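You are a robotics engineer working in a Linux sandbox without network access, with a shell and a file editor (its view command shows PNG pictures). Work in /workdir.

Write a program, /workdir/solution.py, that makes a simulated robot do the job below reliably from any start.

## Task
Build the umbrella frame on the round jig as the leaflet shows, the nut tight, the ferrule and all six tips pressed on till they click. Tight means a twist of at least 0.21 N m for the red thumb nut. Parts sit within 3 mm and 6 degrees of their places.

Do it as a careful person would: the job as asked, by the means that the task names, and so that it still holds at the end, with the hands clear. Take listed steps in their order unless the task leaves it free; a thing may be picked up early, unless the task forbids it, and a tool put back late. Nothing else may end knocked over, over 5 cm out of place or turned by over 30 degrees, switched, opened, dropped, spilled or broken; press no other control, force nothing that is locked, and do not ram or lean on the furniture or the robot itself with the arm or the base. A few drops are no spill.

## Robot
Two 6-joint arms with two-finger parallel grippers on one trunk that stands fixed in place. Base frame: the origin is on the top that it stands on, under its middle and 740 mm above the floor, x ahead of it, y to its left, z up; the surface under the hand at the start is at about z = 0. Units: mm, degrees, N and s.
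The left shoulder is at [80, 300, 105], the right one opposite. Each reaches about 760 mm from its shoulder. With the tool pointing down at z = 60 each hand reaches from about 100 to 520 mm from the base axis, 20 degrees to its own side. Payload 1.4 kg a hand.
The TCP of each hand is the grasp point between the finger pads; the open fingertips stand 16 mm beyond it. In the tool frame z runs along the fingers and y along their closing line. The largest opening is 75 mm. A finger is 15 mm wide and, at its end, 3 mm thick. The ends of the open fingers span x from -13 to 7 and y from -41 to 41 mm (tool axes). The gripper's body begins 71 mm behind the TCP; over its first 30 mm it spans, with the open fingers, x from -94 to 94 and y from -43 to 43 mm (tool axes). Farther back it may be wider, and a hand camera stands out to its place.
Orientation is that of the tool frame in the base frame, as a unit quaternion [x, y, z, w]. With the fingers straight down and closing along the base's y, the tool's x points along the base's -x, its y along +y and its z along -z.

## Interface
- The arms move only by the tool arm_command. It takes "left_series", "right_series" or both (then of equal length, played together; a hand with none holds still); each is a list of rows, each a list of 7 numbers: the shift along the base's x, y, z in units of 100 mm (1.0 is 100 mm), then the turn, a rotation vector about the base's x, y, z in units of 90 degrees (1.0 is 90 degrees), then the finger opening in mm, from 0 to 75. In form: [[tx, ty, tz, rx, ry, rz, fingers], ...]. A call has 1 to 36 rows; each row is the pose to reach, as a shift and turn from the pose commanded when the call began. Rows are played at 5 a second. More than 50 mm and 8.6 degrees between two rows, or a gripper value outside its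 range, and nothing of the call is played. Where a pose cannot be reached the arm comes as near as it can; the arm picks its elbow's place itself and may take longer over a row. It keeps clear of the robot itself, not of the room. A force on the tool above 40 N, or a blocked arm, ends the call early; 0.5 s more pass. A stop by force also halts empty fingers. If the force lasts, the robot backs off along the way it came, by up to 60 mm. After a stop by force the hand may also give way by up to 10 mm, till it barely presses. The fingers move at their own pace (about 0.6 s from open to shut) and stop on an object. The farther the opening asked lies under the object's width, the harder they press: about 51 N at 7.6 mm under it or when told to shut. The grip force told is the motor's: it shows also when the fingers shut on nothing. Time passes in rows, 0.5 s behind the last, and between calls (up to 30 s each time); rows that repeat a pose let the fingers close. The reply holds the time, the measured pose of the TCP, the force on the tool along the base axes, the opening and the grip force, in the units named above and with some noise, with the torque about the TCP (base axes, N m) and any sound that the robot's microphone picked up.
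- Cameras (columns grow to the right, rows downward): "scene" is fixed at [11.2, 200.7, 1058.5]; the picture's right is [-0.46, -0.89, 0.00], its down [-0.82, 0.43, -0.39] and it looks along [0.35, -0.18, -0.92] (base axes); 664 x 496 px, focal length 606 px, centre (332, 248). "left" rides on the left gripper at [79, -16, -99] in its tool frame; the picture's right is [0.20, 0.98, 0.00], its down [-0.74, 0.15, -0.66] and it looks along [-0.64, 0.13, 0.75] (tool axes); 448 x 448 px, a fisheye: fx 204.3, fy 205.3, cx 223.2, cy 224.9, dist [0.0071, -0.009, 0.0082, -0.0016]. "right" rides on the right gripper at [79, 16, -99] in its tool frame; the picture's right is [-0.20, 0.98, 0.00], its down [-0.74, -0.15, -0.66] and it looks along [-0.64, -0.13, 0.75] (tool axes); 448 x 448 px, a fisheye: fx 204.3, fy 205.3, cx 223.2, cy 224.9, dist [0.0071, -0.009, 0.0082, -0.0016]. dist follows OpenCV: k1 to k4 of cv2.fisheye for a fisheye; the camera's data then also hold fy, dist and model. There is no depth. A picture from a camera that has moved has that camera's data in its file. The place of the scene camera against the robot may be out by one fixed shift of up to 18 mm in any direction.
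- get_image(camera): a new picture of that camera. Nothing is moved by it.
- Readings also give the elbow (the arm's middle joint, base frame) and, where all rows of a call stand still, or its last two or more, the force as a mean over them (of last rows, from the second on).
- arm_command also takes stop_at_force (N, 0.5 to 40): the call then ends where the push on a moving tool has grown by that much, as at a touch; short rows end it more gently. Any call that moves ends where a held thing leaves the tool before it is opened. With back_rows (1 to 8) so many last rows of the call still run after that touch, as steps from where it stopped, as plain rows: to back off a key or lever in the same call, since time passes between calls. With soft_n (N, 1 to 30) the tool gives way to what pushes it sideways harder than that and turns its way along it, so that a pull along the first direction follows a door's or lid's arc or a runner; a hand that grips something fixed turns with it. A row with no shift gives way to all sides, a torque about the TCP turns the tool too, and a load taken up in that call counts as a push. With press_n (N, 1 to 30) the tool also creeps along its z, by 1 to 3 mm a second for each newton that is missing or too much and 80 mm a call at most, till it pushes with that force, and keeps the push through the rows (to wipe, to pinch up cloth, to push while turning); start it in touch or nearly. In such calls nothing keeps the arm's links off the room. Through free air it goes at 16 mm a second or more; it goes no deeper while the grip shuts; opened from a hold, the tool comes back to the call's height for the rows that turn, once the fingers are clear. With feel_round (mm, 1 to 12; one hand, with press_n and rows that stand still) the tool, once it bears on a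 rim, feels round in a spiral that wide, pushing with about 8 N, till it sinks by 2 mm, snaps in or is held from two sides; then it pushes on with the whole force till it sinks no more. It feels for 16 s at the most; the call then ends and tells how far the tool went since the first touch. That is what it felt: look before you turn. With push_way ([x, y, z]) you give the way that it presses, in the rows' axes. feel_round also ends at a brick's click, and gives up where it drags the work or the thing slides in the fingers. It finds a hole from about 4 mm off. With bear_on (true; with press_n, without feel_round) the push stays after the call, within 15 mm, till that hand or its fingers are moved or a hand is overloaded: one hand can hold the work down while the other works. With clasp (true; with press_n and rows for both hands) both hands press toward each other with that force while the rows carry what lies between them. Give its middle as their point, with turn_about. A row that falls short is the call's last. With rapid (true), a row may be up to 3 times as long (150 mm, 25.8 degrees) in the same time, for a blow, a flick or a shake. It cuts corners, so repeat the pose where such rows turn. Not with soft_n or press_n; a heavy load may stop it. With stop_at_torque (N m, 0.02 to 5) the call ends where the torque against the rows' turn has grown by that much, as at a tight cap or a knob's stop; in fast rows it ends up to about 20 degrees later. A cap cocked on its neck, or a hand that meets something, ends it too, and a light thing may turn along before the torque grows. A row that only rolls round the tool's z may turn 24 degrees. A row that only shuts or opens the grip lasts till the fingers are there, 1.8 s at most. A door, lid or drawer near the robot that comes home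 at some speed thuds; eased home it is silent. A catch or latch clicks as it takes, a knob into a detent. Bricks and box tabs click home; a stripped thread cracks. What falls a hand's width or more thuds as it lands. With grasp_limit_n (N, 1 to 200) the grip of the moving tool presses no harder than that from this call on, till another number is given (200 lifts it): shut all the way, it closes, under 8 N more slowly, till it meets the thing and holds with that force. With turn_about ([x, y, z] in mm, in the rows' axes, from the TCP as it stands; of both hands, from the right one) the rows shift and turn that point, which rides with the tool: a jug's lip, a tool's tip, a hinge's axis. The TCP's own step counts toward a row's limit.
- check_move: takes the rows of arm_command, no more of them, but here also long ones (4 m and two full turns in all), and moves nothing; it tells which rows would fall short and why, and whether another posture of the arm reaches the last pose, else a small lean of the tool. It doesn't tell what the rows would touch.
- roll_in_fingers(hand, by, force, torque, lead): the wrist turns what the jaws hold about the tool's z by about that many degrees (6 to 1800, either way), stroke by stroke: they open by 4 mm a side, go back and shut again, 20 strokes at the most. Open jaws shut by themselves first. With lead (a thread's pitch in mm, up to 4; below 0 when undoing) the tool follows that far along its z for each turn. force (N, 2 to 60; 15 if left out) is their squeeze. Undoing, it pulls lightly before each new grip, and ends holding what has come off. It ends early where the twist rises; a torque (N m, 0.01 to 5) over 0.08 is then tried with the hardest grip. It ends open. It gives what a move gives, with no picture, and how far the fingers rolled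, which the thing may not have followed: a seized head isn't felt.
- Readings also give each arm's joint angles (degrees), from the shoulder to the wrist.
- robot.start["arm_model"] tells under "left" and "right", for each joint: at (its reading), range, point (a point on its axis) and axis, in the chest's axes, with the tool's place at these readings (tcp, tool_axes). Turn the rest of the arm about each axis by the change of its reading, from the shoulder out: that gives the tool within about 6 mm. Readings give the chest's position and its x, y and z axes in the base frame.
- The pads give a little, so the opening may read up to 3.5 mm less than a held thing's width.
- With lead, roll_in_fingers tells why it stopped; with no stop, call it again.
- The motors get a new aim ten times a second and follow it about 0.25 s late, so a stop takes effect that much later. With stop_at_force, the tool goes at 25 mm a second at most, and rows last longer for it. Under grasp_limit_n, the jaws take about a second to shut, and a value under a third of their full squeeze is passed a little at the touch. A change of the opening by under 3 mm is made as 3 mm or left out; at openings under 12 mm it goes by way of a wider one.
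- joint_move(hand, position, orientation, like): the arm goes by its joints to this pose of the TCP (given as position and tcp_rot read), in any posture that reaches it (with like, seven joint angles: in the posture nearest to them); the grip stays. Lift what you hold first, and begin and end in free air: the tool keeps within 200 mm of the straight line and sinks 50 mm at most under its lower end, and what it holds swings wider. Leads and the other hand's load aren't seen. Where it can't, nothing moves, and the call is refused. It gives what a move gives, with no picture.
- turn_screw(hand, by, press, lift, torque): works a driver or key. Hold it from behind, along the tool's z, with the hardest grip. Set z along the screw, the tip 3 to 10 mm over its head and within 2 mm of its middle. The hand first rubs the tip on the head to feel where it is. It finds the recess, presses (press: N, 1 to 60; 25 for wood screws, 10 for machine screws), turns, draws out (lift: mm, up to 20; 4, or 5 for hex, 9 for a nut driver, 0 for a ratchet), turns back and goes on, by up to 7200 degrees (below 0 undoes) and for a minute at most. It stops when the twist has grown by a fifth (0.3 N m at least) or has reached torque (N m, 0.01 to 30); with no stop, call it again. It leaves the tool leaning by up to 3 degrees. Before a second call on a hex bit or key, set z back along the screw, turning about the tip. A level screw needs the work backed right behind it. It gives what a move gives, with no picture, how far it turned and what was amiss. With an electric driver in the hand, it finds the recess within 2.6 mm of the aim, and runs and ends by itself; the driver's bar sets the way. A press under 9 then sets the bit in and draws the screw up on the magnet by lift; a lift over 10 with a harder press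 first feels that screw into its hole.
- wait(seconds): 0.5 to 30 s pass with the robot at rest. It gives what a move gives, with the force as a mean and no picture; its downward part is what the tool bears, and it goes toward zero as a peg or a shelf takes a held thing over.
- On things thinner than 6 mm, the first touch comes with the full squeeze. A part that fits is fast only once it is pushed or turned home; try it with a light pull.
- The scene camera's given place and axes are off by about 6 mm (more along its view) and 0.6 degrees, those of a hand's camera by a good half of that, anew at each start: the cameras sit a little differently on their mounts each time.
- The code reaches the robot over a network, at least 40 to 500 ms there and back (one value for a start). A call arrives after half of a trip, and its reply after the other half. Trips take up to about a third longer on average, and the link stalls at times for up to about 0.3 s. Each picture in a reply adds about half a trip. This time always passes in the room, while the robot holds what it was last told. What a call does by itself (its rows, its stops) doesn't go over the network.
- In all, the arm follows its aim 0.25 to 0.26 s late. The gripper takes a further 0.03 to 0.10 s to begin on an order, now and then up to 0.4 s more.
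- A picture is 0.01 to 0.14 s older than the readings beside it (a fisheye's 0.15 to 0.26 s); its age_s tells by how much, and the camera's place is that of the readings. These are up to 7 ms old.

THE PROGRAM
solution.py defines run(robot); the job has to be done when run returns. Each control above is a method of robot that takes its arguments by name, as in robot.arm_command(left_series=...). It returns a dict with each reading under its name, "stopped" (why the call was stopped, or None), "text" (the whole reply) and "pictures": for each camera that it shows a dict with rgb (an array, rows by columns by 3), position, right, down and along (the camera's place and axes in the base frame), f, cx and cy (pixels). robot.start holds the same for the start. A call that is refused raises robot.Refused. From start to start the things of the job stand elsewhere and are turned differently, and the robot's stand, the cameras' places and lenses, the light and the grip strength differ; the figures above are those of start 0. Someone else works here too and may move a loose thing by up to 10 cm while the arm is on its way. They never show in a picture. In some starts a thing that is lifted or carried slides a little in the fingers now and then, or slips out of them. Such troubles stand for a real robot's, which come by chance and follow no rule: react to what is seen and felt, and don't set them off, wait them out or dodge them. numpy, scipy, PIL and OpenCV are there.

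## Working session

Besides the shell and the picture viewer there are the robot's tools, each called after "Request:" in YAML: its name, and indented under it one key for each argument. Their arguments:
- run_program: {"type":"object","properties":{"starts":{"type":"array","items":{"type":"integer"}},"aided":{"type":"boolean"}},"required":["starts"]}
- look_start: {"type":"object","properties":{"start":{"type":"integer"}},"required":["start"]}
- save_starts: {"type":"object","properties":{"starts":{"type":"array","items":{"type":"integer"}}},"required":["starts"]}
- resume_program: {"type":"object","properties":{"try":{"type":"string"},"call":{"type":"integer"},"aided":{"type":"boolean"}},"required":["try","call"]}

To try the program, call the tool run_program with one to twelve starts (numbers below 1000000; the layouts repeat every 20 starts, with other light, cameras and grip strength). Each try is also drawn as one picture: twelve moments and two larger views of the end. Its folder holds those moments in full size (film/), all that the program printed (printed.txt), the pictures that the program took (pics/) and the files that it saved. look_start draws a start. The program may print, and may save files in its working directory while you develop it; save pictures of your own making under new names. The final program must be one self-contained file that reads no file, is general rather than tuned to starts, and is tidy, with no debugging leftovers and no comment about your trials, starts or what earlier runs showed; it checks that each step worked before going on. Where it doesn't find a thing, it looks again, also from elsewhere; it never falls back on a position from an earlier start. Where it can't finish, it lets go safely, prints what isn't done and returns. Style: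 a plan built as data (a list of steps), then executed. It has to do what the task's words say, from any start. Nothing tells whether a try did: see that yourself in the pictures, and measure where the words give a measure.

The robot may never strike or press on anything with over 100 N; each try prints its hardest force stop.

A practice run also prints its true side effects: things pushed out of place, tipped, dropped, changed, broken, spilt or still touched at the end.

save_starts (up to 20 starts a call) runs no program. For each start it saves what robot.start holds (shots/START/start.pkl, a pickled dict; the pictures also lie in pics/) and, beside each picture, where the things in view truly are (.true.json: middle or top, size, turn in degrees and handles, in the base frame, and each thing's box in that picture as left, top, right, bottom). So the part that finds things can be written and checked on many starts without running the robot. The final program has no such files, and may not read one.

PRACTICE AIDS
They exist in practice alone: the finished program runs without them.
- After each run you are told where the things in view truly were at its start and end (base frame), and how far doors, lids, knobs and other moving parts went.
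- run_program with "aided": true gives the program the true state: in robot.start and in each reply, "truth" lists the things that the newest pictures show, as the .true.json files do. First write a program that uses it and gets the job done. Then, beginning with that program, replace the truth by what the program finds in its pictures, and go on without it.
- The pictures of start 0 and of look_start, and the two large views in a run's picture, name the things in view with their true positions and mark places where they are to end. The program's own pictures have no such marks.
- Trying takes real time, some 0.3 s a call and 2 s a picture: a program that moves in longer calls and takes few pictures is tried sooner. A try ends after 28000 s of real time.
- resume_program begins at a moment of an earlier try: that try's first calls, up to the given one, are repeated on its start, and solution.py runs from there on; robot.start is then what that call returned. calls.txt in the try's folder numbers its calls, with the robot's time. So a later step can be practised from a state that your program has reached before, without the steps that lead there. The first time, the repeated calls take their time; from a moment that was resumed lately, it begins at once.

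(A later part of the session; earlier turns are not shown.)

Request:
run_program:
  starts: [61,62,63,64,65,66,67,68,69,70,75,77]

```text
start 61: the program ran to its end; ended at 1841 s after 899 calls; force stops 0; side effects: none; picture: runs/049_start61/film.png
truly, at the start (base frame, mm): umbrella shaft middle [456.0, 440.0, 81.0], turned -88.0 degrees; black runner middle [142.0, 190.0, 16.0], turned -33.0 degrees; cream spacer middle [201.0, -40.0, 10.0], turned 4.0 degrees; white crown middle [243.0, 182.0, 8.0], turned 24.0 degrees; black rib middle [192.0, -248.0, 20.0], turned 100.0 degrees; black rib middle [230.0, -245.0, 20.0], turned 100.0 degrees; black rib middle [268.0, -241.0, 20.0], turned 100.0 degrees; black rib middle [305.0, -229.0, 20.0], turned 100.0 degrees; black rib middle [342.0, -225.0, 20.0], turned 100.0 degrees; black rib middle [380.0, -222.0, 20.0], turned 100.0 degrees; black cover middle [235.0, 358.0, 4.0], turned 97.0 degrees; blue washer middle [336.0, 353.0, 4.0], turned 125.0 degrees; yellow tip middle [460.0, 395.0, 16.0], turned -88.0 degrees; yellow tip middle [461.0, 362.0, 16.0], turned -88.0 degrees; yellow tip middle [462.0, 329.0, 16.0], turned -88.0 degrees; yellow tip middle [464.0, 296.0, 16.0], turned -88.0 degrees
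truly, at the end (base frame, mm): black runner middle [360.0, 0.0, 62.0], turned -76.0 degrees; white crown middle [360.0, 0.0, 106.0], turned 30.0 degrees; black rib middle [431.0, 41.0, 109.0], turned 42.0 degrees; black rib middle [289.0, 41.0, 109.0], turned 163.0 degrees; black rib middle [289.0, -41.0, 109.0], turned -164.0 degrees; black rib middle [360.0, 82.0, 109.0], turned 105.0 degrees; black rib middle [360.0, -82.0, 109.0], turned -105.0 degrees; black rib middle [431.0, -41.0, 109.0], turned -40.0 degrees; black cover middle [360.0, 1.0, 118.0], turned 5.0 degrees; blue washer middle [360.0, 1.0, 126.0], turned 61.0 degrees; yellow tip middle [359.0, -149.0, 109.0], turned -180.0 degrees; yellow tip middle [231.0, 74.0, 109.0], turned 60.0 degrees; yellow tip middle [488.0, 75.0, 109.0], turned -60.0 degrees; yellow tip middle [361.0, 149.0, 109.0], turned 0.0 degrees; yellow tip middle [231.0, -74.0, 109.0], turned 120.0 degrees; yellow tip middle [489.0, -75.0, 109.0], turned -121.0 degrees
The umbrella frame is built.
real 2055 cpu 196

start 62: the program ran to its end; ended at 1699 s after 881 calls; force stops 0; side effects: none; picture: runs/049_start62/film.png
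truly, at the start (base frame, mm): umbrella shaft middle [463.0, 322.0, 81.0], turned -96.0 degrees; black runner middle [457.0, -151.0, 16.0], turned 21.0 degrees; cream spacer middle [187.0, 13.0, 10.0], turned 40.0 degrees; white crown middle [164.0, 159.0, 8.0], turned -56.0 degrees; black rib middle [350.0, -415.0, 20.0], turned 121.0 degrees; black rib middle [384.0, -398.0, 20.0], turned 121.0 degrees; black rib middle [419.0, -381.0, 20.0], turned 121.0 degrees; black rib middle [448.0, -356.0, 20.0], turned 121.0 degrees; black rib middle [482.0, -339.0, 20.0], turned 121.0 degrees; black rib middle [516.0, -322.0, 20.0], turned 121.0 degrees; black cover middle [301.0, 119.0, 4.0], turned 131.0 degrees; blue washer middle [123.0, 14.0, 4.0], turned -59.0 degrees; yellow tip middle [460.0, 277.0, 16.0], turned -96.0 degrees; yellow tip middle [457.0, 244.0, 16.0], turned -96.0 degrees; yellow tip middle [454.0, 212.0, 16.0], turned -96.0 degrees; yellow tip middle [450.0, 179.0, 16.0], turned -96.0 degrees
truly, at the end (base frame, mm): umbrella shaft middle [360.0, -50.0, 85.0], turned -150.0 degrees; black runner middle [360.0, -50.0, 62.0], turned -53.0 degrees; cream spacer middle [361.0, -50.0, 88.0], turned -4.0 degrees; white crown middle [360.0, -50.0, 106.0], turned -90.0 degrees; black rib middle [431.0, -9.0, 109.0], turned 40.0 degrees; black rib middle [361.0, 32.0, 109.0], turned 102.0 degrees; black rib middle [289.0, -9.0, 109.0], turned 154.0 degrees; black rib middle [289.0, -91.0, 109.0], turned -160.0 degrees; black rib middle [361.0, -132.0, 109.0], turned -103.0 degrees; black rib middle [431.0, -92.0, 109.0], turned -34.0 degrees; black cover middle [361.0, -50.0, 118.0], turned 117.0 degrees; blue washer middle [361.0, -50.0, 126.0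], turned -104.0 degrees; yellow tip middle [362.0, 99.0, 109.0], turned 0.0 degrees; yellow tip middle [231.0, 25.0, 109.0], turned -122.0 degrees; yellow tip middle [361.0, -198.0, 109.0], turned -180.0 degrees; yellow tip middle [489.0, -125.0, 109.0], turned -120.0 degrees
The umbrella frame is built.
real 1966 cpu 190

start 63: the program ran to its end; ended at 1773 s after 816 calls; force stops 0; side effects: none; picture: runs/049_start63/film.png
truly, at the start (base frame, mm): umbrella shaft middle [366.0, 216.0, 81.0], turned -90.0 degrees; black runner middle [207.0, -23.0, 16.0], turned -21.0 degrees; cream spacer middle [285.0, 175.0, 10.0], turned 79.0 degrees; white crown middle [136.0, 83.0, 8.0], turned 47.0 degrees; black rib middle [198.0, -432.0, 20.0], turned 117.0 degrees; black rib middle [233.0, -417.0, 20.0], turned 117.0 degrees; black rib middle [269.0, -403.0, 20.0], turned 117.0 degrees; black rib middle [300.0, -381.0, 20.0], turned 117.0 degrees; black rib middle [335.0, -366.0, 20.0], turned 117.0 degrees; black rib middle [370.0, -352.0, 20.0], turned 117.0 degrees; black cover middle [226.0, 171.0, 4.0], turned 100.0 degrees; blue washer middle [483.0, 3.0, 4.0], turned -173.0 degrees; yellow tip middle [367.0, 171.0, 16.0], turned -90.0 degrees; yellow tip middle [367.0, 138.0, 16.0], turned -90.0 degrees; yellow tip middle [367.0, 105.0, 16.0], turned -90.0 degrees; yellow tip middle [367.0, 72.0, 16.0], turned -90.0 degrees
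truly, at the end (base frame, mm): black runner middle [360.0, -150.0, 62.0], turned -64.0 degrees; cream spacer middle [361.0, -150.0, 88.0], turned 51.0 degrees; white crown middle [360.0, -150.0, 106.0], turned -30.0 degrees; black rib middle [289.0, -108.0, 109.0], turned 162.0 degrees; black rib middle [431.0, -108.0, 109.0], turned 19.0 degrees; black rib middle [361.0, -68.0, 109.0], turned 95.0 degrees; black rib middle [289.0, -190.0, 109.0], turned -132.0 degrees; black rib middle [360.0, -232.0, 109.0], turned -96.0 degrees; black rib middle [431.0, -190.0, 109.0], turned -52.0 degrees; black cover middle [360.0, -150.0, 118.0], turned 58.0 degrees; blue washer middle [360.0, -151.0, 126.0], turned -125.0 degrees; yellow tip middle [231.0, -223.0, 109.0], turned 120.0 degrees; yellow tip middle [232.0, -74.0, 109.0], turned 60.0 degrees; yellow tip middle [489.0, -224.0, 109.0], turned -119.0 degrees; yellow tip middle [359.0, -298.0, 109.0], turned -180.0 degrees; yellow tip middle [362.0, -1.0, 109.0], turned -1.0 degrees
The umbrella frame is built.
real 2029 cpu 176

start 64: the program ran to its end; ended at 1800 s after 955 calls; force stops 0; side effects: none; picture: runs/049_start64/film.png
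truly, at the start (base frame, mm): umbrella shaft middle [434.0, 383.0, 81.0], turned -104.0 degrees; black runner middle [309.0, 79.0, 16.0], turned 150.0 degrees; cream spacer middle [431.0, 117.0, 10.0], turned 18.0 degrees; white crown middle [95.0, 81.0, 8.0], turned -157.0 degrees; black rib middle [242.0, -379.0, 20.0], turned 109.0 degrees; black rib middle [279.0, -370.0, 20.0], turned 109.0 degrees; black rib middle [316.0, -361.0, 20.0], turned 109.0 degrees; black rib middle [350.0, -343.0, 20.0], turned 109.0 degrees; black rib middle [387.0, -334.0, 20.0], turned 109.0 degrees; black rib middle [424.0, -324.0, 20.0], turned 109.0 degrees; black cover middle [175.0, 188.0, 4.0], turned 5.0 degrees; blue washer middle [580.0, 213.0, 4.0], turned -142.0 degrees; yellow tip middle [424.0, 339.0, 16.0], turned -104.0 degrees; yellow tip middle [416.0, 307.0, 16.0], turned -104.0 degrees; yellow tip middle [408.0, 275.0, 16.0], turned -104.0 degrees; yellow tip middle [400.0, 243.0, 16.0], turned -104.0 degrees
truly, at the end (base frame, mm): black runner middle [360.0, -50.0, 62.0], turned 135.0 degrees; cream spacer middle [360.0, -50.0, 88.0], turned -11.0 degrees; white crown middle [359.0, -50.0, 106.0], turned -90.0 degrees; black rib middle [430.0, -9.0, 109.0], turned -138.0 degrees; black rib middle [359.0, 33.0, 109.0], turned 82.0 degrees; black rib middle [288.0, -8.0, 109.0], turned 146.0 degrees; black rib middle [359.0, -131.0, 109.0], turned 12.0 degrees; black rib middle [429.0, -91.0, 109.0], turned 139.0 degrees; black rib middle [287.0, -90.0, 109.0], turned -144.0 degrees; black cover middle [359.0, -49.0, 118.0], turned -9.0 degrees; blue washer middle [359.0, -50.0, 126.0], turned -127.0 degrees; yellow tip middle [487.0, -124.0, 109.0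], turned -120.0 degrees; yellow tip middle [359.0, -198.0, 109.0], turned -180.0 degrees; yellow tip middle [229.0, -123.0, 109.0], turned 120.0 degrees; yellow tip middle [360.0, 99.0, 109.0], turned 0.0 degrees; yellow tip middle [487.0, 25.0, 109.0], turned -60.0 degrees
rib 3: the right arm was stopped: row 4 (row 4: the arm would meet the other arm; short by 5.0 mm and 0.0 degrees)
nut: the nut is not where it was seen
tip 6: the tip does not go on
The umbrella frame is built.
real 2383 cpu 219

start 65: the program ran to its end; ended at 2016 s after 854 calls; force stops 0; side effects: none; picture: runs/049_start65/film.png
truly, at the start (base frame, mm): umbrella shaft middle [455.0, 350.0, 81.0], turned -93.0 degrees; black runner middle [181.0, -78.0, 16.0], turned -119.0 degrees; cream spacer middle [230.0, 142.0, 10.0], turned 14.0 degrees; white crown middle [337.0, 315.0, 8.0], turned -171.0 degrees; black rib middle [282.0, -259.0, 20.0], turned 64.0 degrees; black rib middle [315.0, -278.0, 20.0], turned 64.0 degrees; black rib middle [348.0, -298.0, 20.0], turned 64.0 degrees; black rib middle [385.0, -309.0, 20.0], turned 64.0 degrees; black rib middle [418.0, -328.0, 20.0], turned 64.0 degrees; black rib middle [451.0, -347.0, 20.0], turned 64.0 degrees; black cover middle [298.0, 155.0, 4.0], turned -118.0 degrees; blue washer middle [526.0, 259.0, 4.0], turned -25.0 degrees; yellow tip middle [454.0, 305.0, 16.0], turned -93.0 degrees; yellow tip middle [452.0, 272.0, 16.0], turned -93.0 degrees; yellow tip middle [450.0, 240.0, 16.0], turned -93.0 degrees; yellow tip middle [448.0, 207.0, 16.0], turned -93.0 degrees
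truly, at the end (base frame, mm): black runner middle [360.0, -49.0, 62.0], turned -178.0 degrees; cream spacer middle [360.0, -50.0, 88.0], turned 2.0 degrees; white crown middle [360.0, -50.0, 106.0], turned 151.0 degrees; black rib middle [360.0, 32.0, 109.0], turned 105.0 degrees; black rib middle [289.0, -10.0, 109.0], turned 160.0 degrees; black rib middle [290.0, -92.0, 109.0], turned -168.0 degrees; black rib middle [361.0, -132.0, 109.0], turned -112.0 degrees; black rib middle [432.0, -91.0, 109.0], turned -38.0 degrees; black rib middle [431.0, -9.0, 109.0], turned 42.0 degrees; black cover middle [360.0, -50.0, 118.0], turned -133.0 degrees; blue washer middle [360.0, -50.0, 126.0], turned -71.0 degrees; yellow tip middle [360.0, 99.0, 109.0], turned 0.0 degrees; yellow tip middle [490.0, 24.0, 109.0], turned -60.0 degrees; yellow tip middle [231.0, 24.0, 109.0], turned -121.0 degrees; yellow tip middle [232.0, -125.0, 109.0], turned 120.0 degrees; yellow tip middle [361.0, -199.0, 109.0], turned -180.0 degrees
The umbrella frame is built.
real 2225 cpu 193

start 66: the program ran to its end; ended at 1657 s after 803 calls; force stops 0; side effects: none; picture: runs/049_start66/film.png
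truly, at the start (base frame, mm): umbrella shaft middle [378.0, 367.0, 81.0], turned -80.0 degrees; black runner middle [424.0, 449.0, 16.0], turned -42.0 degrees; cream spacer middle [195.0, 182.0, 10.0], turned -30.0 degrees; white crown middle [121.0, 174.0, 8.0], turned -106.0 degrees; black rib middle [254.0, -286.0, 20.0], turned 91.0 degrees; black rib middle [292.0, -289.0, 20.0], turned 91.0 degrees; black rib middle [330.0, -291.0, 20.0], turned 91.0 degrees; black rib middle [368.0, -284.0, 20.0], turned 91.0 degrees; black rib middle [406.0, -286.0, 20.0], turned 91.0 degrees; black rib middle [444.0, -288.0, 20.0], turned 91.0 degrees; black cover middle [270.0, 227.0, 4.0], turned -159.0 degrees; blue washer middle [460.0, 46.0, 4.0], turned -160.0 degrees; yellow tip middle [387.0, 323.0, 16.0], turned -80.0 degrees; yellow tip middle [393.0, 291.0, 16.0], turned -80.0 degrees; yellow tip middle [399.0, 258.0, 16.0], turned -80.0 degrees; yellow tip middle [405.0, 226.0, 16.0], turned -80.0 degrees
truly, at the end (base frame, mm): black runner middle [359.0, -49.0, 62.0], turned -120.0 degrees; cream spacer middle [360.0, -49.0, 88.0], turned -80.0 degrees; white crown middle [359.0, -49.0, 106.0], turned 89.0 degrees; black rib middle [288.0, -8.0, 109.0], turned 155.0 degrees; black rib middle [360.0, 33.0, 109.0], turned 84.0 degrees; black rib middle [288.0, -90.0, 109.0], turned -135.0 degrees; black rib middle [360.0, -131.0, 109.0], turned 96.0 degrees; black rib middle [431.0, -10.0, 109.0], turned -98.0 degrees; black rib middle [429.0, -91.0, 109.0], turned 170.0 degrees; black cover middle [359.0, -49.0, 118.0], turned 167.0 degrees; blue washer middle [359.0, -49.0, 126.0], turned -163.0 degrees; yellow tip middle [489.0, 23.0, 109.0], turned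 -61.0 degrees; yellow tip middle [362.0, 100.0, 109.0], turned -1.0 degrees; yellow tip middle [230.0, 26.0, 109.0], turned 60.0 degrees; yellow tip middle [230.0, -124.0, 109.0], turned 120.0 degrees; yellow tip middle [361.0, -198.0, 109.0], turned -179.0 degrees
crown: the right arm was stopped: row 3 (row 3: the arm would meet the robot's body; short by 4.0 mm and 0.0 degrees)
The umbrella frame is built.
real 1938 cpu 172

start 67: the program ran to its end; ended at 1723 s after 898 calls; force stops 0; side effects: none; picture: runs/049_start67/film.png
truly, at the start (base frame, mm): umbrella shaft middle [454.0, 326.0, 81.0], turned -91.0 degrees; black runner middle [614.0, 314.0, 16.0], turned -87.0 degrees; cream spacer middle [366.0, 81.0, 10.0], turned -85.0 degrees; white crown middle [228.0, 137.0, 8.0], turned -34.0 degrees; black rib middle [269.0, -308.0, 20.0], turned 89.0 degrees; black rib middle [307.0, -311.0, 20.0], turned 89.0 degrees; black rib middle [345.0, -315.0, 20.0], turned 89.0 degrees; black rib middle [383.0, -309.0, 20.0], turned 89.0 degrees; black rib middle [421.0, -313.0, 20.0], turned 89.0 degrees; black rib middle [459.0, -316.0, 20.0], turned 89.0 degrees; black cover middle [312.0, 328.0, 4.0], turned -117.0 degrees; blue washer middle [192.0, -137.0, 4.0], turned -168.0 degrees; yellow tip middle [455.0, 281.0, 16.0], turned -91.0 degrees; yellow tip middle [454.0, 248.0, 16.0], turned -91.0 degrees; yellow tip middle [453.0, 215.0, 16.0], turned -91.0 degrees; yellow tip middle [453.0, 182.0, 16.0], turned -91.0 degrees
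truly, at the end (base frame, mm): black runner middle [360.0, -50.0, 62.0], turned -144.0 degrees; cream spacer middle [359.0, -50.0, 88.0], turned -53.0 degrees; white crown middle [360.0, -50.0, 106.0], turned -31.0 degrees; black rib middle [431.0, -9.0, 109.0], turned 16.0 degrees; black rib middle [360.0, 32.0, 109.0], turned 80.0 degrees; black rib middle [289.0, -8.0, 109.0], turned 150.0 degrees; black rib middle [289.0, -90.0, 109.0], turned -134.0 degrees; black rib middle [361.0, -132.0, 109.0], turned -76.0 degrees; black rib middle [431.0, -91.0, 109.0], turned -8.0 degrees; black cover middle [360.0, -50.0, 118.0], turned -160.0 degrees; blue washer middle [359.0, -50.0, 126.0], turned -175.0 degrees; yellow tip middle [360.0, 99.0, 109.0], turned 0.0 degrees; yellow tip middle [232.0, 26.0, 109.0], turned 59.0 degrees; yellow tip middle [231.0, -123.0, 109.0], turned 120.0 degrees; yellow tip middle [361.0, -198.0, 109.0], turned -179.0 degrees; yellow tip middle [488.0, -124.0, 109.0], turned -120.0 degrees
The umbrella frame is built.
real 1975 cpu 179

start 68: the program ran to its end; ended at 1817 s after 925 calls; force stops 0; side effects: none; picture: runs/049_start68/film.png
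truly, at the start (base frame, mm): umbrella shaft middle [436.0, 387.0, 81.0], turned -98.0 degrees; black runner middle [173.0, 245.0, 16.0], turned 6.0 degrees; cream spacer middle [345.0, 274.0, 10.0], turned -59.0 degrees; white crown middle [194.0, 73.0, 8.0], turned 48.0 degrees; black rib middle [292.0, -410.0, 20.0], turned 121.0 degrees; black rib middle [326.0, -393.0, 20.0], turned 121.0 degrees; black rib middle [360.0, -376.0, 20.0], turned 121.0 degrees; black rib middle [390.0, -351.0, 20.0], turned 121.0 degrees; black rib middle [424.0, -334.0, 20.0], turned 121.0 degrees; black rib middle [458.0, -317.0, 20.0], turned 121.0 degrees; black cover middle [448.0, 82.0, 4.0], turned 76.0 degrees; blue washer middle [632.0, 252.0, 4.0], turned 115.0 degrees; yellow tip middle [431.0, 342.0, 16.0], turned -98.0 degrees; yellow tip middle [426.0, 309.0, 16.0], turned -98.0 degrees; yellow tip middle [422.0, 277.0, 16.0], turned -98.0 degrees; yellow tip middle [418.0, 244.0, 16.0], turned -98.0 degrees
truly, at the end (base frame, mm): black runner middle [360.0, -50.0, 62.0], turned -54.0 degrees; cream spacer middle [359.0, -50.0, 88.0], turned -121.0 degrees; white crown middle [360.0, -50.0, 106.0], turned 29.0 degrees; black rib middle [431.0, -9.0, 109.0], turned 12.0 degrees; black rib middle [360.0, 32.0, 109.0], turned 80.0 degrees; black rib middle [289.0, -9.0, 109.0], turned 125.0 degrees; black rib middle [289.0, -91.0, 109.0], turned -137.0 degrees; black rib middle [359.0, -132.0, 109.0], turned -81.0 degrees; black rib middle [431.0, -90.0, 109.0], turned 4.0 degrees; black cover middle [360.0, -50.0, 118.0], turned 88.0 degrees; blue washer middle [360.0, -50.0, 126.0], turned -26.0 degrees; yellow tip middle [489.0, -123.0, 109.0], turned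 -117.0 degrees; yellow tip middle [232.0, -125.0, 109.0], turned 121.0 degrees; yellow tip middle [359.0, 99.0, 109.0], turned 0.0 degrees; yellow tip middle [489.0, 24.0, 109.0], turned -60.0 degrees; yellow tip middle [230.0, 24.0, 109.0], turned -121.0 degrees
shaft: the shaft is not where it was seen
shaft: the shaft is not where it was seen
crown: the crown is not where it was seen
The umbrella frame is built.
real 2081 cpu 190

start 69: the program ran to its end; ended at 1750 s after 914 calls; force stops 0; side effects: none; picture: runs/049_start69/film.png
truly, at the start (base frame, mm): umbrella shaft middle [450.0, 328.0, 81.0], turned -90.0 degrees; black runner middle [168.0, -178.0, 16.0], turned 56.0 degrees; cream spacer middle [281.0, 242.0, 10.0], turned 117.0 degrees; white crown middle [151.0, 38.0, 8.0], turned 75.0 degrees; black rib middle [159.0, -440.0, 20.0], turned 106.0 degrees; black rib middle [196.0, -432.0, 20.0], turned 106.0 degrees; black rib middle [233.0, -425.0, 20.0], turned 106.0 degrees; black rib middle [268.0, -409.0, 20.0], turned 106.0 degrees; black rib middle [306.0, -402.0, 20.0], turned 106.0 degrees; black rib middle [343.0, -394.0, 20.0], turned 106.0 degrees; black cover middle [349.0, 229.0, 4.0], turned -129.0 degrees; blue washer middle [226.0, 167.0, 4.0], turned -110.0 degrees; yellow tip middle [451.0, 283.0, 16.0], turned -90.0 degrees; yellow tip middle [451.0, 250.0, 16.0], turned -90.0 degrees; yellow tip middle [451.0, 217.0, 16.0], turned -90.0 degrees; yellow tip middle [451.0, 184.0, 16.0], turned -90.0 degrees
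truly, at the end (base frame, mm): black runner middle [310.0, -100.0, 62.0], turned 73.0 degrees; cream spacer middle [310.0, -100.0, 88.0], turned 74.0 degrees; white crown middle [310.0, -100.0, 106.0], turned 29.0 degrees; black rib middle [309.0, -182.0, 109.0], turned -97.0 degrees; black rib middle [381.0, -59.0, 109.0], turned 18.0 degrees; black rib middle [310.0, -18.0, 109.0], turned 98.0 degrees; black rib middle [239.0, -58.0, 109.0], turned 158.0 degrees; black rib middle [380.0, -142.0, 109.0], turned -39.0 degrees; black rib middle [239.0, -141.0, 109.0], turned -133.0 degrees; black cover middle [311.0, -100.0, 118.0], turned -175.0 degrees; blue washer middle [310.0, -100.0, 126.0], turned -110.0 degrees; yellow tip middle [439.0, -25.0, 109.0], turned -60.0 degrees; yellow tip middle [309.0, 49.0, 109.0], turned 0.0 degrees; yellow tip middle [181.0, -24.0, 109.0], turned 61.0 degrees; yellow tip middle [182.0, -175.0, 109.0], turned 121.0 degrees; yellow tip middle [309.0, -248.0, 109.0], turned 180.0 degrees
The umbrella frame is built.
real 2074 cpu 190

start 70: the program ran to its end; ended at 1834 s after 817 calls; force stops 0; side effects: none; picture: runs/049_start70/film.png
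truly, at the start (base frame, mm): umbrella shaft middle [372.0, 376.0, 81.0], turned -79.0 degrees; black runner middle [396.0, 78.0, 16.0], turned 26.0 degrees; cream spacer middle [453.0, -65.0, 10.0], turned 118.0 degrees; white crown middle [191.0, 363.0, 8.0], turned -92.0 degrees; black rib middle [218.0, -340.0, 20.0], turned 119.0 degrees; black rib middle [253.0, -324.0, 20.0], turned 119.0 degrees; black rib middle [287.0, -309.0, 20.0], turned 119.0 degrees; black rib middle [318.0, -285.0, 20.0], turned 119.0 degrees; black rib middle [352.0, -269.0, 20.0], turned 119.0 degrees; black rib middle [387.0, -254.0, 20.0], turned 119.0 degrees; black cover middle [192.0, 95.0, 4.0], turned 16.0 degrees; blue washer middle [47.0, 78.0, 4.0], turned 26.0 degrees; yellow tip middle [381.0, 332.0, 16.0], turned -79.0 degrees; yellow tip middle [387.0, 299.0, 16.0], turned -79.0 degrees; yellow tip middle [394.0, 267.0, 16.0], turned -79.0 degrees; yellow tip middle [400.0, 235.0, 16.0], turned -79.0 degrees
truly, at the end (base frame, mm): black runner middle [310.0, -50.0, 62.0], turned 13.0 degrees; white crown middle [310.0, -50.0, 106.0], turned -91.0 degrees; black rib middle [381.0, -10.0, 109.0], turned 14.0 degrees; black rib middle [311.0, 33.0, 109.0], turned 75.0 degrees; black rib middle [239.0, -8.0, 109.0], turned 154.0 degrees; black rib middle [310.0, -131.0, 109.0], turned -75.0 degrees; black rib middle [380.0, -91.0, 109.0], turned -21.0 degrees; black rib middle [238.0, -90.0, 109.0], turned -133.0 degrees; black cover middle [309.0, -50.0, 118.0], turned 30.0 degrees; blue washer middle [309.0, -50.0, 126.0], turned 103.0 degrees; yellow tip middle [439.0, 23.0, 109.0], turned -61.0 degrees; yellow tip middle [311.0, 99.0, 109.0], turned 0.0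 degrees; yellow tip middle [182.0, 26.0, 109.0], turned 59.0 degrees; yellow tip middle [180.0, -123.0, 109.0], turned 119.0 degrees; yellow tip middle [310.0, -198.0, 109.0], turned -179.0 degrees; yellow tip middle [438.0, -124.0, 109.0], turned -117.0 degrees
room for the ribs: the ferrule is not where it was seen
rib 3: the right arm was stopped: row 4 (row 4: the arm would meet the other arm; short by 6.0 mm and 0.0 degrees)
The umbrella frame is built.
real 2099 cpu 198

start 75: the program ran to its end; ended at 1685 s after 804 calls; force stops 0; side effects: none; picture: runs/049_start75/film.png
truly, at the start (base frame, mm): umbrella shaft middle [450.0, 295.0, 81.0], turned -90.0 degrees; black runner middle [284.0, 265.0, 16.0], turned -115.0 degrees; cream spacer middle [219.0, -106.0, 10.0], turned -125.0 degrees; white crown middle [288.0, 77.0, 8.0], turned -113.0 degrees; black rib middle [210.0, -385.0, 20.0], turned 88.0 degrees; black rib middle [248.0, -389.0, 20.0], turned 88.0 degrees; black rib middle [285.0, -393.0, 20.0], turned 88.0 degrees; black rib middle [324.0, -389.0, 20.0], turned 88.0 degrees; black rib middle [362.0, -393.0, 20.0], turned 88.0 degrees; black rib middle [399.0, -397.0, 20.0], turned 88.0 degrees; black cover middle [181.0, 124.0, 4.0], turned 106.0 degrees; blue washer middle [535.0, 242.0, 4.0], turned -71.0 degrees; yellow tip middle [451.0, 250.0, 16.0], turned -90.0 degrees; yellow tip middle [451.0, 217.0, 16.0], turned -90.0 degrees; yellow tip middle [451.0, 184.0, 16.0], turned -90.0 degrees; yellow tip middle [451.0, 151.0, 16.0], turned -90.0 degrees
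truly, at the end (base frame, mm): black runner middle [360.0, -100.0, 62.0], turned -175.0 degrees; cream spacer middle [361.0, -99.0, 88.0], turned -127.0 degrees; white crown middle [360.0, -100.0, 106.0], turned -90.0 degrees; black rib middle [431.0, -59.0, 109.0], turned 17.0 degrees; black rib middle [360.0, -17.0, 109.0], turned 87.0 degrees; black rib middle [289.0, -58.0, 109.0], turned 161.0 degrees; black rib middle [289.0, -140.0, 109.0], turned -129.0 degrees; black rib middle [361.0, -181.0, 109.0], turned -89.0 degrees; black rib middle [431.0, -140.0, 109.0], turned -51.0 degrees; black cover middle [360.0, -99.0, 118.0], turned 60.0 degrees; blue washer middle [360.0, -100.0, 126.0], turned -119.0 degrees; yellow tip middle [489.0, -27.0, 109.0], turned -61.0 degrees; yellow tip middle [232.0, -24.0, 109.0], turned 60.0 degrees; yellow tip middle [231.0, -173.0, 109.0], turned 120.0 degrees; yellow tip middle [361.0, -248.0, 109.0], turned 180.0 degrees; yellow tip middle [489.0, -174.0, 109.0], turned -118.0 degrees
The umbrella frame is built.
real 1924 cpu 169

start 77: the program ran to its end; ended at 1743 s after 844 calls; force stops 0; side effects: none; picture: runs/049_start77/film.png
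truly, at the start (base frame, mm): umbrella shaft middle [453.0, 301.0, 81.0], turned -91.0 degrees; black runner middle [171.0, 285.0, 16.0], turned -97.0 degrees; cream spacer middle [373.0, 104.0, 10.0], turned 143.0 degrees; white crown middle [336.0, 212.0, 8.0], turned -157.0 degrees; black rib middle [263.0, -377.0, 20.0], turned 88.0 degrees; black rib middle [301.0, -382.0, 20.0], turned 88.0 degrees; black rib middle [338.0, -386.0, 20.0], turned 88.0 degrees; black rib middle [377.0, -382.0, 20.0], turned 88.0 degrees; black rib middle [415.0, -386.0, 20.0], turned 88.0 degrees; black rib middle [452.0, -391.0, 20.0], turned 88.0 degrees; black cover middle [221.0, 33.0, 4.0], turned 4.0 degrees; blue washer middle [101.0, 105.0, 4.0], turned 147.0 degrees; yellow tip middle [454.0, 256.0, 16.0], turned -91.0 degrees; yellow tip middle [453.0, 223.0, 16.0], turned -91.0 degrees; yellow tip middle [453.0, 190.0, 16.0], turned -91.0 degrees; yellow tip middle [452.0, 157.0, 16.0], turned -91.0 degrees
truly, at the end (base frame, mm): black runner middle [361.0, -100.0, 62.0], turned 157.0 degrees; cream spacer middle [360.0, -99.0, 88.0], turned 126.0 degrees; white crown middle [360.0, -99.0, 106.0], turned 150.0 degrees; black rib middle [432.0, -59.0, 109.0], turned 59.0 degrees; black rib middle [361.0, -17.0, 109.0], turned 95.0 degrees; black rib middle [289.0, -58.0, 109.0], turned 158.0 degrees; black rib middle [290.0, -140.0, 109.0], turned 32.0 degrees; black rib middle [360.0, -181.0, 109.0], turned 115.0 degrees; black rib middle [431.0, -141.0, 109.0], turned -133.0 degrees; black cover middle [360.0, -99.0, 118.0], turned -43.0 degrees; blue washer middle [360.0, -99.0, 126.0], turned 71.0 degrees; yellow tip middle [490.0, -26.0, 109.0], turned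 -61.0 degrees; yellow tip middle [361.0, 50.0, 109.0], turned -1.0 degrees; yellow tip middle [231.0, -25.0, 109.0], turned 60.0 degrees; yellow tip middle [232.0, -174.0, 109.0], turned 120.0 degrees; yellow tip middle [360.0, -247.0, 109.0], turned -180.0 degrees
tip 2: the tip is not where it was seen
tip 4: the tip is not where it was seen
tip 6: no grip serves for the tip 6
tip 6: no grip serves for the tip 6
tip 6: no grip serves for the tip 6
tip 6: no grip serves for the tip 6
tip 6: no grip serves for the tip 6
Not done: tip 6, ribs straight
real 1923 cpu 190
```

```bash
cd /workdir; grep -n "SETBACK\|^DONE tip\|^take tip" runs/049_start77/say.txt; ls runs/049_start77/*.pkl | tr '\n' ' '; tail -30 runs/049_start77/say.txt
```

```text
207:take tip left 560 match 0.63 [ 0.  -0.2 -0.9  1.   0.   0. ]
224:DONE tip 1 600 1236.8
225:take tip right 603 match 0.26 [ 0.  -0.1  0.3 -0.   0.   0. ]
226:SETBACK tip 2 603 the tip is not where it was seen
227:take tip left 644 match 0.79 [ 0.6  0.7 -0.5  2.   0.   0. ]
242:DONE tip 2 679 1402.3
243:take tip left 681 match 0.58 [ 0.3 -2.3 -1.8 -0.5 -0.   0. ]
248:take tip right 701 match 0.75 [ 0.3 -0.3 -4.4 -0.  -0.   0. ]
263:DONE tip 3 734 1512.9
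264:take tip left 737 match 0.32 [-0.3  1.6  1.9  0.  -0.  -0. ]
265:SETBACK tip 4 737 the tip is not where it was seen
266:take tip left 743 match 0.97 [ 1.1 -0.2 -2.1 -3.3  0.  -0. ]
281:DONE tip 4 776 1599.2
282:take tip left 778 match 0.82 [ 0.5  0.9  1.4 -0.2  0.  -0. ]
286:take tip right 797 match 0.94 [0.  0.8 1.  1.  0.  0. ]
301:DONE tip 5 827 1706.5
302:SETBACK tip 6 827 no grip serves for the tip 6
303:SETBACK tip 6 831 no grip serves for the tip 6
304:SETBACK tip 6 835 no grip serves for the tip 6
305:SETBACK tip 6 839 no grip serves for the tip 6
306:SETBACK tip 6 843 no grip serves for the tip 6
runs/049_start77/cover.pkl runs/049_start77/crown.pkl runs/049_start77/fail603.pkl runs/049_start77/fail737.pkl runs/049_start77/fail827.pkl runs/049_start77/fail831.pkl runs/049_start77/fail835.pkl runs/049_start77/fail839.pkl runs/049_start77/fail843.pkl runs/049_start77/ferrule.pkl runs/049_start77/ferrulehome.pkl runs/049_start77/log.pkl runs/049_start77/lookround.pkl runs/049_start77/nut.pkl runs/049_start77/nuttight.pkl runs/049_start77/pics.pkl runs/049_start77/rib1.pkl runs/049_start77/rib2.pkl runs/049_start77/rib3.pkl runs/049_start77/rib4.pkl runs/049_start77/rib5.pkl runs/049_start77/rib6.pkl runs/049_start77/roomfortheribs.pkl runs/049_start77/runner.pkl runs/049_start77/shaft.pkl runs/049_start77/spacer.pkl runs/049_start77/tip1.pkl runs/049_start77/tip2.pkl runs/049_start77/tip3.pkl runs/049_start77/tip4.pkl runs/049_start77/tip5.pkl runs/049_start77/washer.pkl   8.0 769 7.9 1.7 0.6 [-3. -0.  0.  1.  8.  0.] F 8.1 0.7 [] 
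  10.0 770 10.0 2.2 0.7 [-3. -0.  0.  2. 10.  0.] F 10.4 1.3 [] 
  12.0 771 15.1 2.7 1.1 [-4. -0. -0.  2. 11.  0.] F 12.3 3.8 ['snap'] 
  after 775 0.84 52 [-0.6 -0.8  0.4  0.6 -1.1 -0. ]
DONE tip 4 776 1599.2
take tip left 778 match 0.82 [ 0.5  0.9  1.4 -0.2  0.  -0. ]
  top 0.5 [-0.2, -1.2, 2.7]
  miss [-0.7 -1.2 -1. ] width 10.2 F [0.1, -1.2, 0.8]
  set down [-0.2 -0.2  0.7  0.3 -0.2  0.2] [-0.9, -0.5, 3.2]
take tip right 797 match 0.94 [0.  0.8 1.  1.  0.  0. ]
  top 1.7 [0.0, -1.2, 2.9]
  miss [ 1.5 -1.  -2.8] width 10.5 F [-1.4, 0.5, -0.5]
  witness 7 0.96 -> 0.71 2 [ 37.  44.  34.  51.  45. -55.] [136. 245. 122.]
  first tilt 34 [ 29. -10. 127.  47. 120. -60.]
  watch 810 88 80 94 91 0 40 0 0 95 86 [ 3.7  1.6 16.7 -0.7  0.6  0.4] inhand [ 1.5  0.  -0.5 -0.3] 
  watch 813 81 84 80 80 0 40 0 0 85 85 [ 0.6 -1.2  3.1  0.2  0.  -0.5] inhand [ 1.2  0.  -0.1 -0.3] 
  enter [-0.6  0.5 -5.   0.4 -0.4 -0.1] [-0.3, -2.4, -0.3] ['snap']
  watch 817 88 100 84 83 0 40 0 0 89 88 [-0.  -0.3 -3.2  0.6  0.1 -0.4] inhand [ 1.7  0.1 -0.6 -0.6] 
  4.0 818 1.1 2.2 0.3 [ 1. -0. -0. -3. -3.  0.] F 4.4 0.9 [] 
  6.0 819 4.9 2.5 0.8 [ 1. -0. -0. -3. -4. -0.] F 5.4 0.3 [] 
  8.0 820 7.4 2.1 1.1 [ 1.  0. -1. -4. -6.  0.] F 8.4 1.0 [] 
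  10.0 821 9.0 2.6 1.0 [ 2.  0. -1. -6. -7.  0.] F 11.1 0.9 [] 
  12.0 822 12.9 3.3 1.3 [ 2.  0. -1. -7. -8.  0.] F 10.5 1.4 ['snap'] 
  after 826 1.00 53 [ 0.1 -0.3 -1.2  0.3  0.1  0. ]
DONE tip 5 827 1706.5
SETBACK tip 6 827 no grip serves for the tip 6
SETBACK tip 6 831 no grip serves for the tip 6
SETBACK tip 6 835 no grip serves for the tip 6
SETBACK tip 6 839 no grip serves for the tip 6
SETBACK tip 6 843 no grip serves for the tip 6
```

View /workdir/runs/049_start77/film.png

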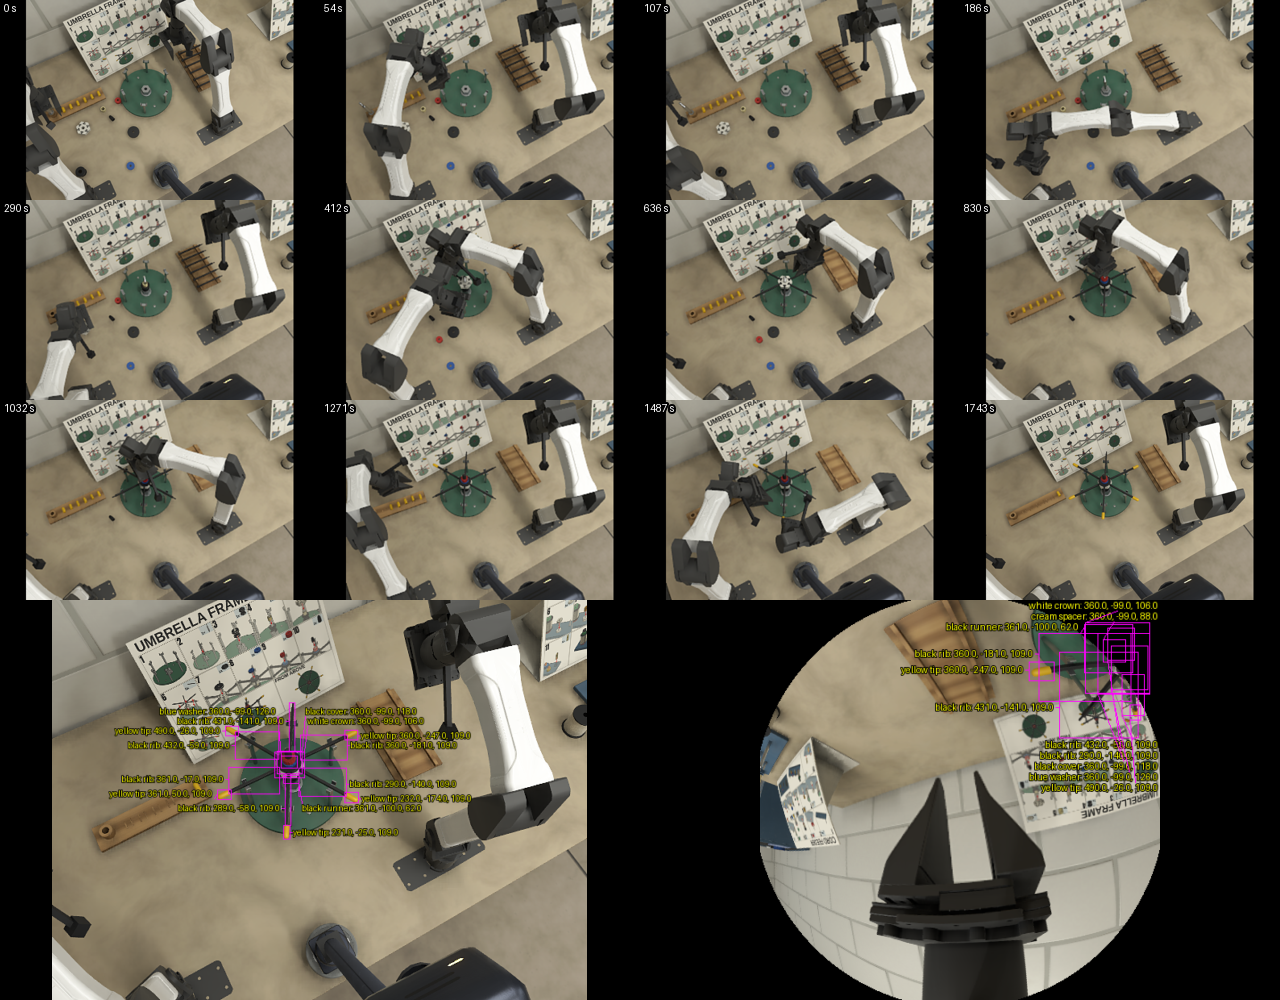

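```bash
cd /workdir; cat p6_plan.py
```

```text
from p5_see import *


# ---------------------------------------------------------------- choosing grips

PAD = grid((-6, 2), (6.1, 16.1), 0.5).reshape(-1, 3)[:, [0, 2, 1]]
SPARE_OPENING, SPARE_HEIGHT = 12.0, 1.5
REGRIP_COST, ROUGH_COST, BLIND_COST, SHUN_COST = 5.0, 6.0, 4.0, 8.0


def pinch(tilt, depth):
    """The tool's pose about a point that it grips, tilted, with its fingers reaching `depth` below that point."""
    T = spin(Y, 180 - tilt)
    level = place(T, np.concatenate(finger_edges(0, 1)))[:, 2].min() + depth
    pad = place(T, PAD)
    return shift(-pad[np.argsort(abs(pad[:, 2] - level))[:20], 0].mean(), 0, -level) @ T


def grips(part):
    """Poses of the tool on the part as it rests now, in the part's frame, and what each costs."""
    T, poses, costs = part.world(), [], []
    yaws = [heading(T[:, 0]) + 90] if part.upright() else heading(part.axis()) + np.array([0, 180])
    for rank, point in enumerate(place(T, part.kind.holds)):
        for yaw, tilt in itertools.product(yaws, np.arange(-42, 73, 6)):
            depth = min(point[2] - part.heights()[0] - part.kind.rails - SPARE_HEIGHT, 7)
            poses.append(inverse(T) @ pose(point) @ spin(Z, yaw) @ pinch(tilt, depth))
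            costs.append((tilt / 35) ** 2 + 0.3 * rank)
    return np.array(poses), np.array(costs)


class Berth:
    """Where a part is taken from or brought to: its pose, the turns that leave it the same there,
    the straight way that leads out, and the force that it takes to go in."""

    def __init__(self, kind, pose, turns, way, force=0.0):
        self.kind, self.pose, self.turns, self.way, self.force = kind, pose, turns, way, force
        self.width, self.rough, self.sighted = kind.width, False, None

    @classmethod
    def on_top(cls, part):
        rise = 30 + max(0, part.heights()[1] - place(part.world(), part.kind.holds)[:, 2].min())
        berth = cls(part.kind, part.world(), part.kind.turns if part.upright() else np.eye(4)[None], rise * Z)
        berth.sighted = part.middle()
        return berth

    @classmethod
    def last_resorts(cls, part):
        """Berths for taking a short lying part with the hand askew or leaning sideways, so that the part turns in the grip."""
        T, leans = part.world(), np.array([0] if part.kind.rails else [-16, -8, 0, 8, 16])
        axes = pose(place(T, part.kind.holds[0])) @ spin(Z, heading(part.axis()))
        manners = [(combine(spin(Z, [-20, -10, 0, 10, 20]), shift(z=0.16 * abs(leans)) @ spin(X, leans)), part.kind.width),
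                   (spin(Z, np.arange(-90, 90, 10)), length(np.ptp(part.shape.points, axis=0)[1:]))]
        for turns, width in manners[:2 if part.heights()[0] < 5 else 1] if part.radius < 25 and not part.upright() else ():
            berth = cls.on_top(part)
            berth.turns, berth.width, berth.rough = inverse(T) @ axes @ turns @ inverse(axes) @ T, width, True
            yield berth

    def postures(self, arm, tools):
        """The joint angles along the way for each of the tool's poses, and what they cost."""
        shares = np.linspace(3 / length(self.way), 1, 2 + int(length(self.way) / 18))
        q = arm.backward(pose(shares[:, None] * self.way)[:, None] @ tools)
        room = arm.slack(q).min(0)
        cost = (np.maximum(22 - room, 0) / 10) ** 2 + (length(tools[:, :3, 3] - arm.shoulder) / 500) ** 2
        cost += (q[0, :, 5] / 110) ** 2 + ((q[0, :, 4] - 90) / 70) ** 2
        cost += SHUN_COST * sum(np.exp(-(length(q - bad).min(0) / 30) ** 2) for bad in arm.shunned)
        fine = (room > 4) & (abs(np.diff(q, axis=0)).max((0, 2)) < 30)
        if self.force and fine.any():
            reserve = arm.strength(q[0, fine], self.pose[:3, 3], -unit(self.way)) / self.force
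            cost[fine] += np.where(reserve > 1.15, (np.maximum(1.8 - reserve, 0) / 0.25) ** 2, np.inf)
        return q, np.where(fine, cost, np.inf)

    def crowding(self, cell, arm, q, bodies):
        """What it costs that the open hand comes near to things in these postures, or that they block its view."""
        gaps = cell.gaps(arm, q.reshape(-1, 6), self.width + SPARE_OPENING, bodies=[*bodies, Part(self.kind, self.pose)])
        fingers, rest = gaps.reshape(2, len(q), -1).min(1)
        cost = np.where((fingers > 2) & (rest > 5), (np.maximum(14 - rest, 0) / 6) ** 2, np.inf)
        if self.sighted is not None:
            eyes = (arm.forward(q[-1]) @ arm.mount)[:, :3, 3]
            near = [body for body in bodies if length(body.middle() - self.sighted) < body.radius + 120]
            cost += BLIND_COST * np.any([body.hides(self.sighted, eyes, 3) for body in near], 0)
        return cost

    def costs(self, cell, arm, holds, bodies):
        """For each hold, the cost of the best turn and that turn. It is infinite where none is clear and in reach."""
        q, cost = self.postures(arm, combine(self.pose, self.turns, holds))
        pending = np.isfinite(cost)
        while True:
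            turn = cost.reshape(len(self.turns), -1).argmin(0)
            best = turn * len(holds) + np.arange(len(holds))
            index = best[pending[best]]
            if not len(index):
                return cost[best], self.turns[turn]
            cost[index] += self.crowding(cell, arm, q[:, index], bodies)
            pending[index] = False


def offers(cell, berth, holds, bodies, among=None):
    """The costs and turns at a berth, by arm and hold; `among` tells which of these are worth trying."""
    costs, turns = np.full((2, len(holds)), np.inf), np.zeros((2, len(holds), 4, 4))
    for i, arm in enumerate(cell.arms):
        index = np.arange(len(holds)) if among is None else np.flatnonzero(among[i])
        if len(index):
            costs[i, index], turns[i, index] = berth.costs(cell, arm, holds[index], bodies)
    return costs, turns


def best_tool(cell, berth, holds, bodies):
    """The arm and the pose of its tool that best serve at a berth."""
    costs, turns = offers(cell, berth, holds, bodies)
    i = np.unravel_index(costs.argmin(), costs.shape)
    if np.isinf(costs[i]):
        raise Setback(f"no hand gets at the {berth.kind.name}")
    return cell.arms[i[0]], berth.pose @ turns[i] @ holds[i[1]]


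def take_cost(cell, part, later):
    """What the best plain grip on a resting part costs once the later things are there, too."""
    holds, costs = grips(part)
    return (offers(cell, Berth.on_top(part), holds, [body for body in [*cell.bodies, *later] if body is not part])[0] + costs).min()


def free_places(cell, part, bodies):
    """Poses in which the part could rest on the table as it does now, the handier ones first."""
    random = np.random.default_rng(0)
    x, y, yaws = random.uniform((110, -480, 0), (480, 480, 360), (4000, 3)).T
    order = np.argsort(np.hypot(x - 260, y / 2) + random.uniform(0, 120, len(x)))
    poses = (shift(x, y) @ spin(Z, yaws) @ shift(*-part.middle()[:2], -part.heights()[0]) @ part.world())[order]
    for body in cell.stand, *bodies:
        points = place(inverse(body.world()) @ poses, part.kind.balls[::2, :3]).reshape(-1, 3)
        poses = poses[body.shape.distance(points, np.zeros(len(points)), 25).reshape(len(poses), -1).min(1, initial=25) > 20]
    return poses[length(poses[:, :2, 3] - cell.jig.pose[:2, 3]) > 150]


Carry = collections.namedtuple("Carry", "cost part arm hold source take_turn berth put_turn")


class Errand:
    """The ways to take a resting part and bring it to a berth. `later` are the things that will
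    have been mounted by the time that it goes there."""

    def __init__(self, cell, part, source, berth, later):
        self.cell, self.part, self.source, self.berth = cell, part, source, berth
        self.holds, self.hold_costs = grips(part)
        bodies = [body for body in cell.bodies if body is not part]
        self.bodies = [*bodies, *later]
        self.take, self.take_turns = offers(cell, self.source, self.holds, bodies)
        self.put, self.put_turns = offers(cell, berth, self.holds, self.bodies)
        self.take += self.hold_costs + source.rough * ROUGH_COST
        self.least_staged = self.take.min() + REGRIP_COST + (self.hold_costs + self.put).min() + 3

    def carry(self, goal, costs, turns, further):
        i = np.unravel_index((self.take + costs).argmin(), costs.shape)
        return Carry(self.take[i] + costs[i] + further, self.part, self.cell.arms[i[0]], self.holds[i[1]],
                     self.source, self.take_turns[i], goal, turns[i])

    def direct(self):
        return self.carry(self.berth, self.put, self.put_turns, np.inf if self.source.rough else 0)

    def staged(self):
        """Carries to places on the table from where another grip or hand brings the part to the berth."""
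        for T in free_places(self.cell, self.part, self.bodies)[:300]:
            stage = Berth.on_top(Part(self.part.kind, T))
            stage.width = self.source.width
            costs, turns = offers(self.cell, stage, self.holds, self.bodies, np.isfinite(self.take) | np.isfinite(self.put))
            carry = self.carry(stage, costs, turns, REGRIP_COST + (costs + self.hold_costs + self.put).min())
            if np.isfinite(carry.cost):
                yield carry


def plan_carry(cell, parts, berth, direct=True, stages=True, later=()):
    """The best way to bring one of the parts to the berth; or, if it needs a new grip, to a place on the table."""
    errands = [Errand(cell, part, source, berth, later) for part in parts
               for source in [Berth.on_top(part), *(Berth.last_resorts(part) if stages else ())]]
    if not errands:
        raise Setback(f"no loose {berth.kind.name} is known")
    best = min((errand.direct() for errand in errands), key=lambda carry: carry.cost)
    best = best if direct else best._replace(cost=np.inf)
    for errand in sorted(errands, key=lambda errand: errand.least_staged)[:3] if stages else ():
        if errand.least_staged < best.cost:
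            best = min([best, *itertools.islice(errand.staged(), 20)], key=lambda carry: carry.cost)
    return best
```

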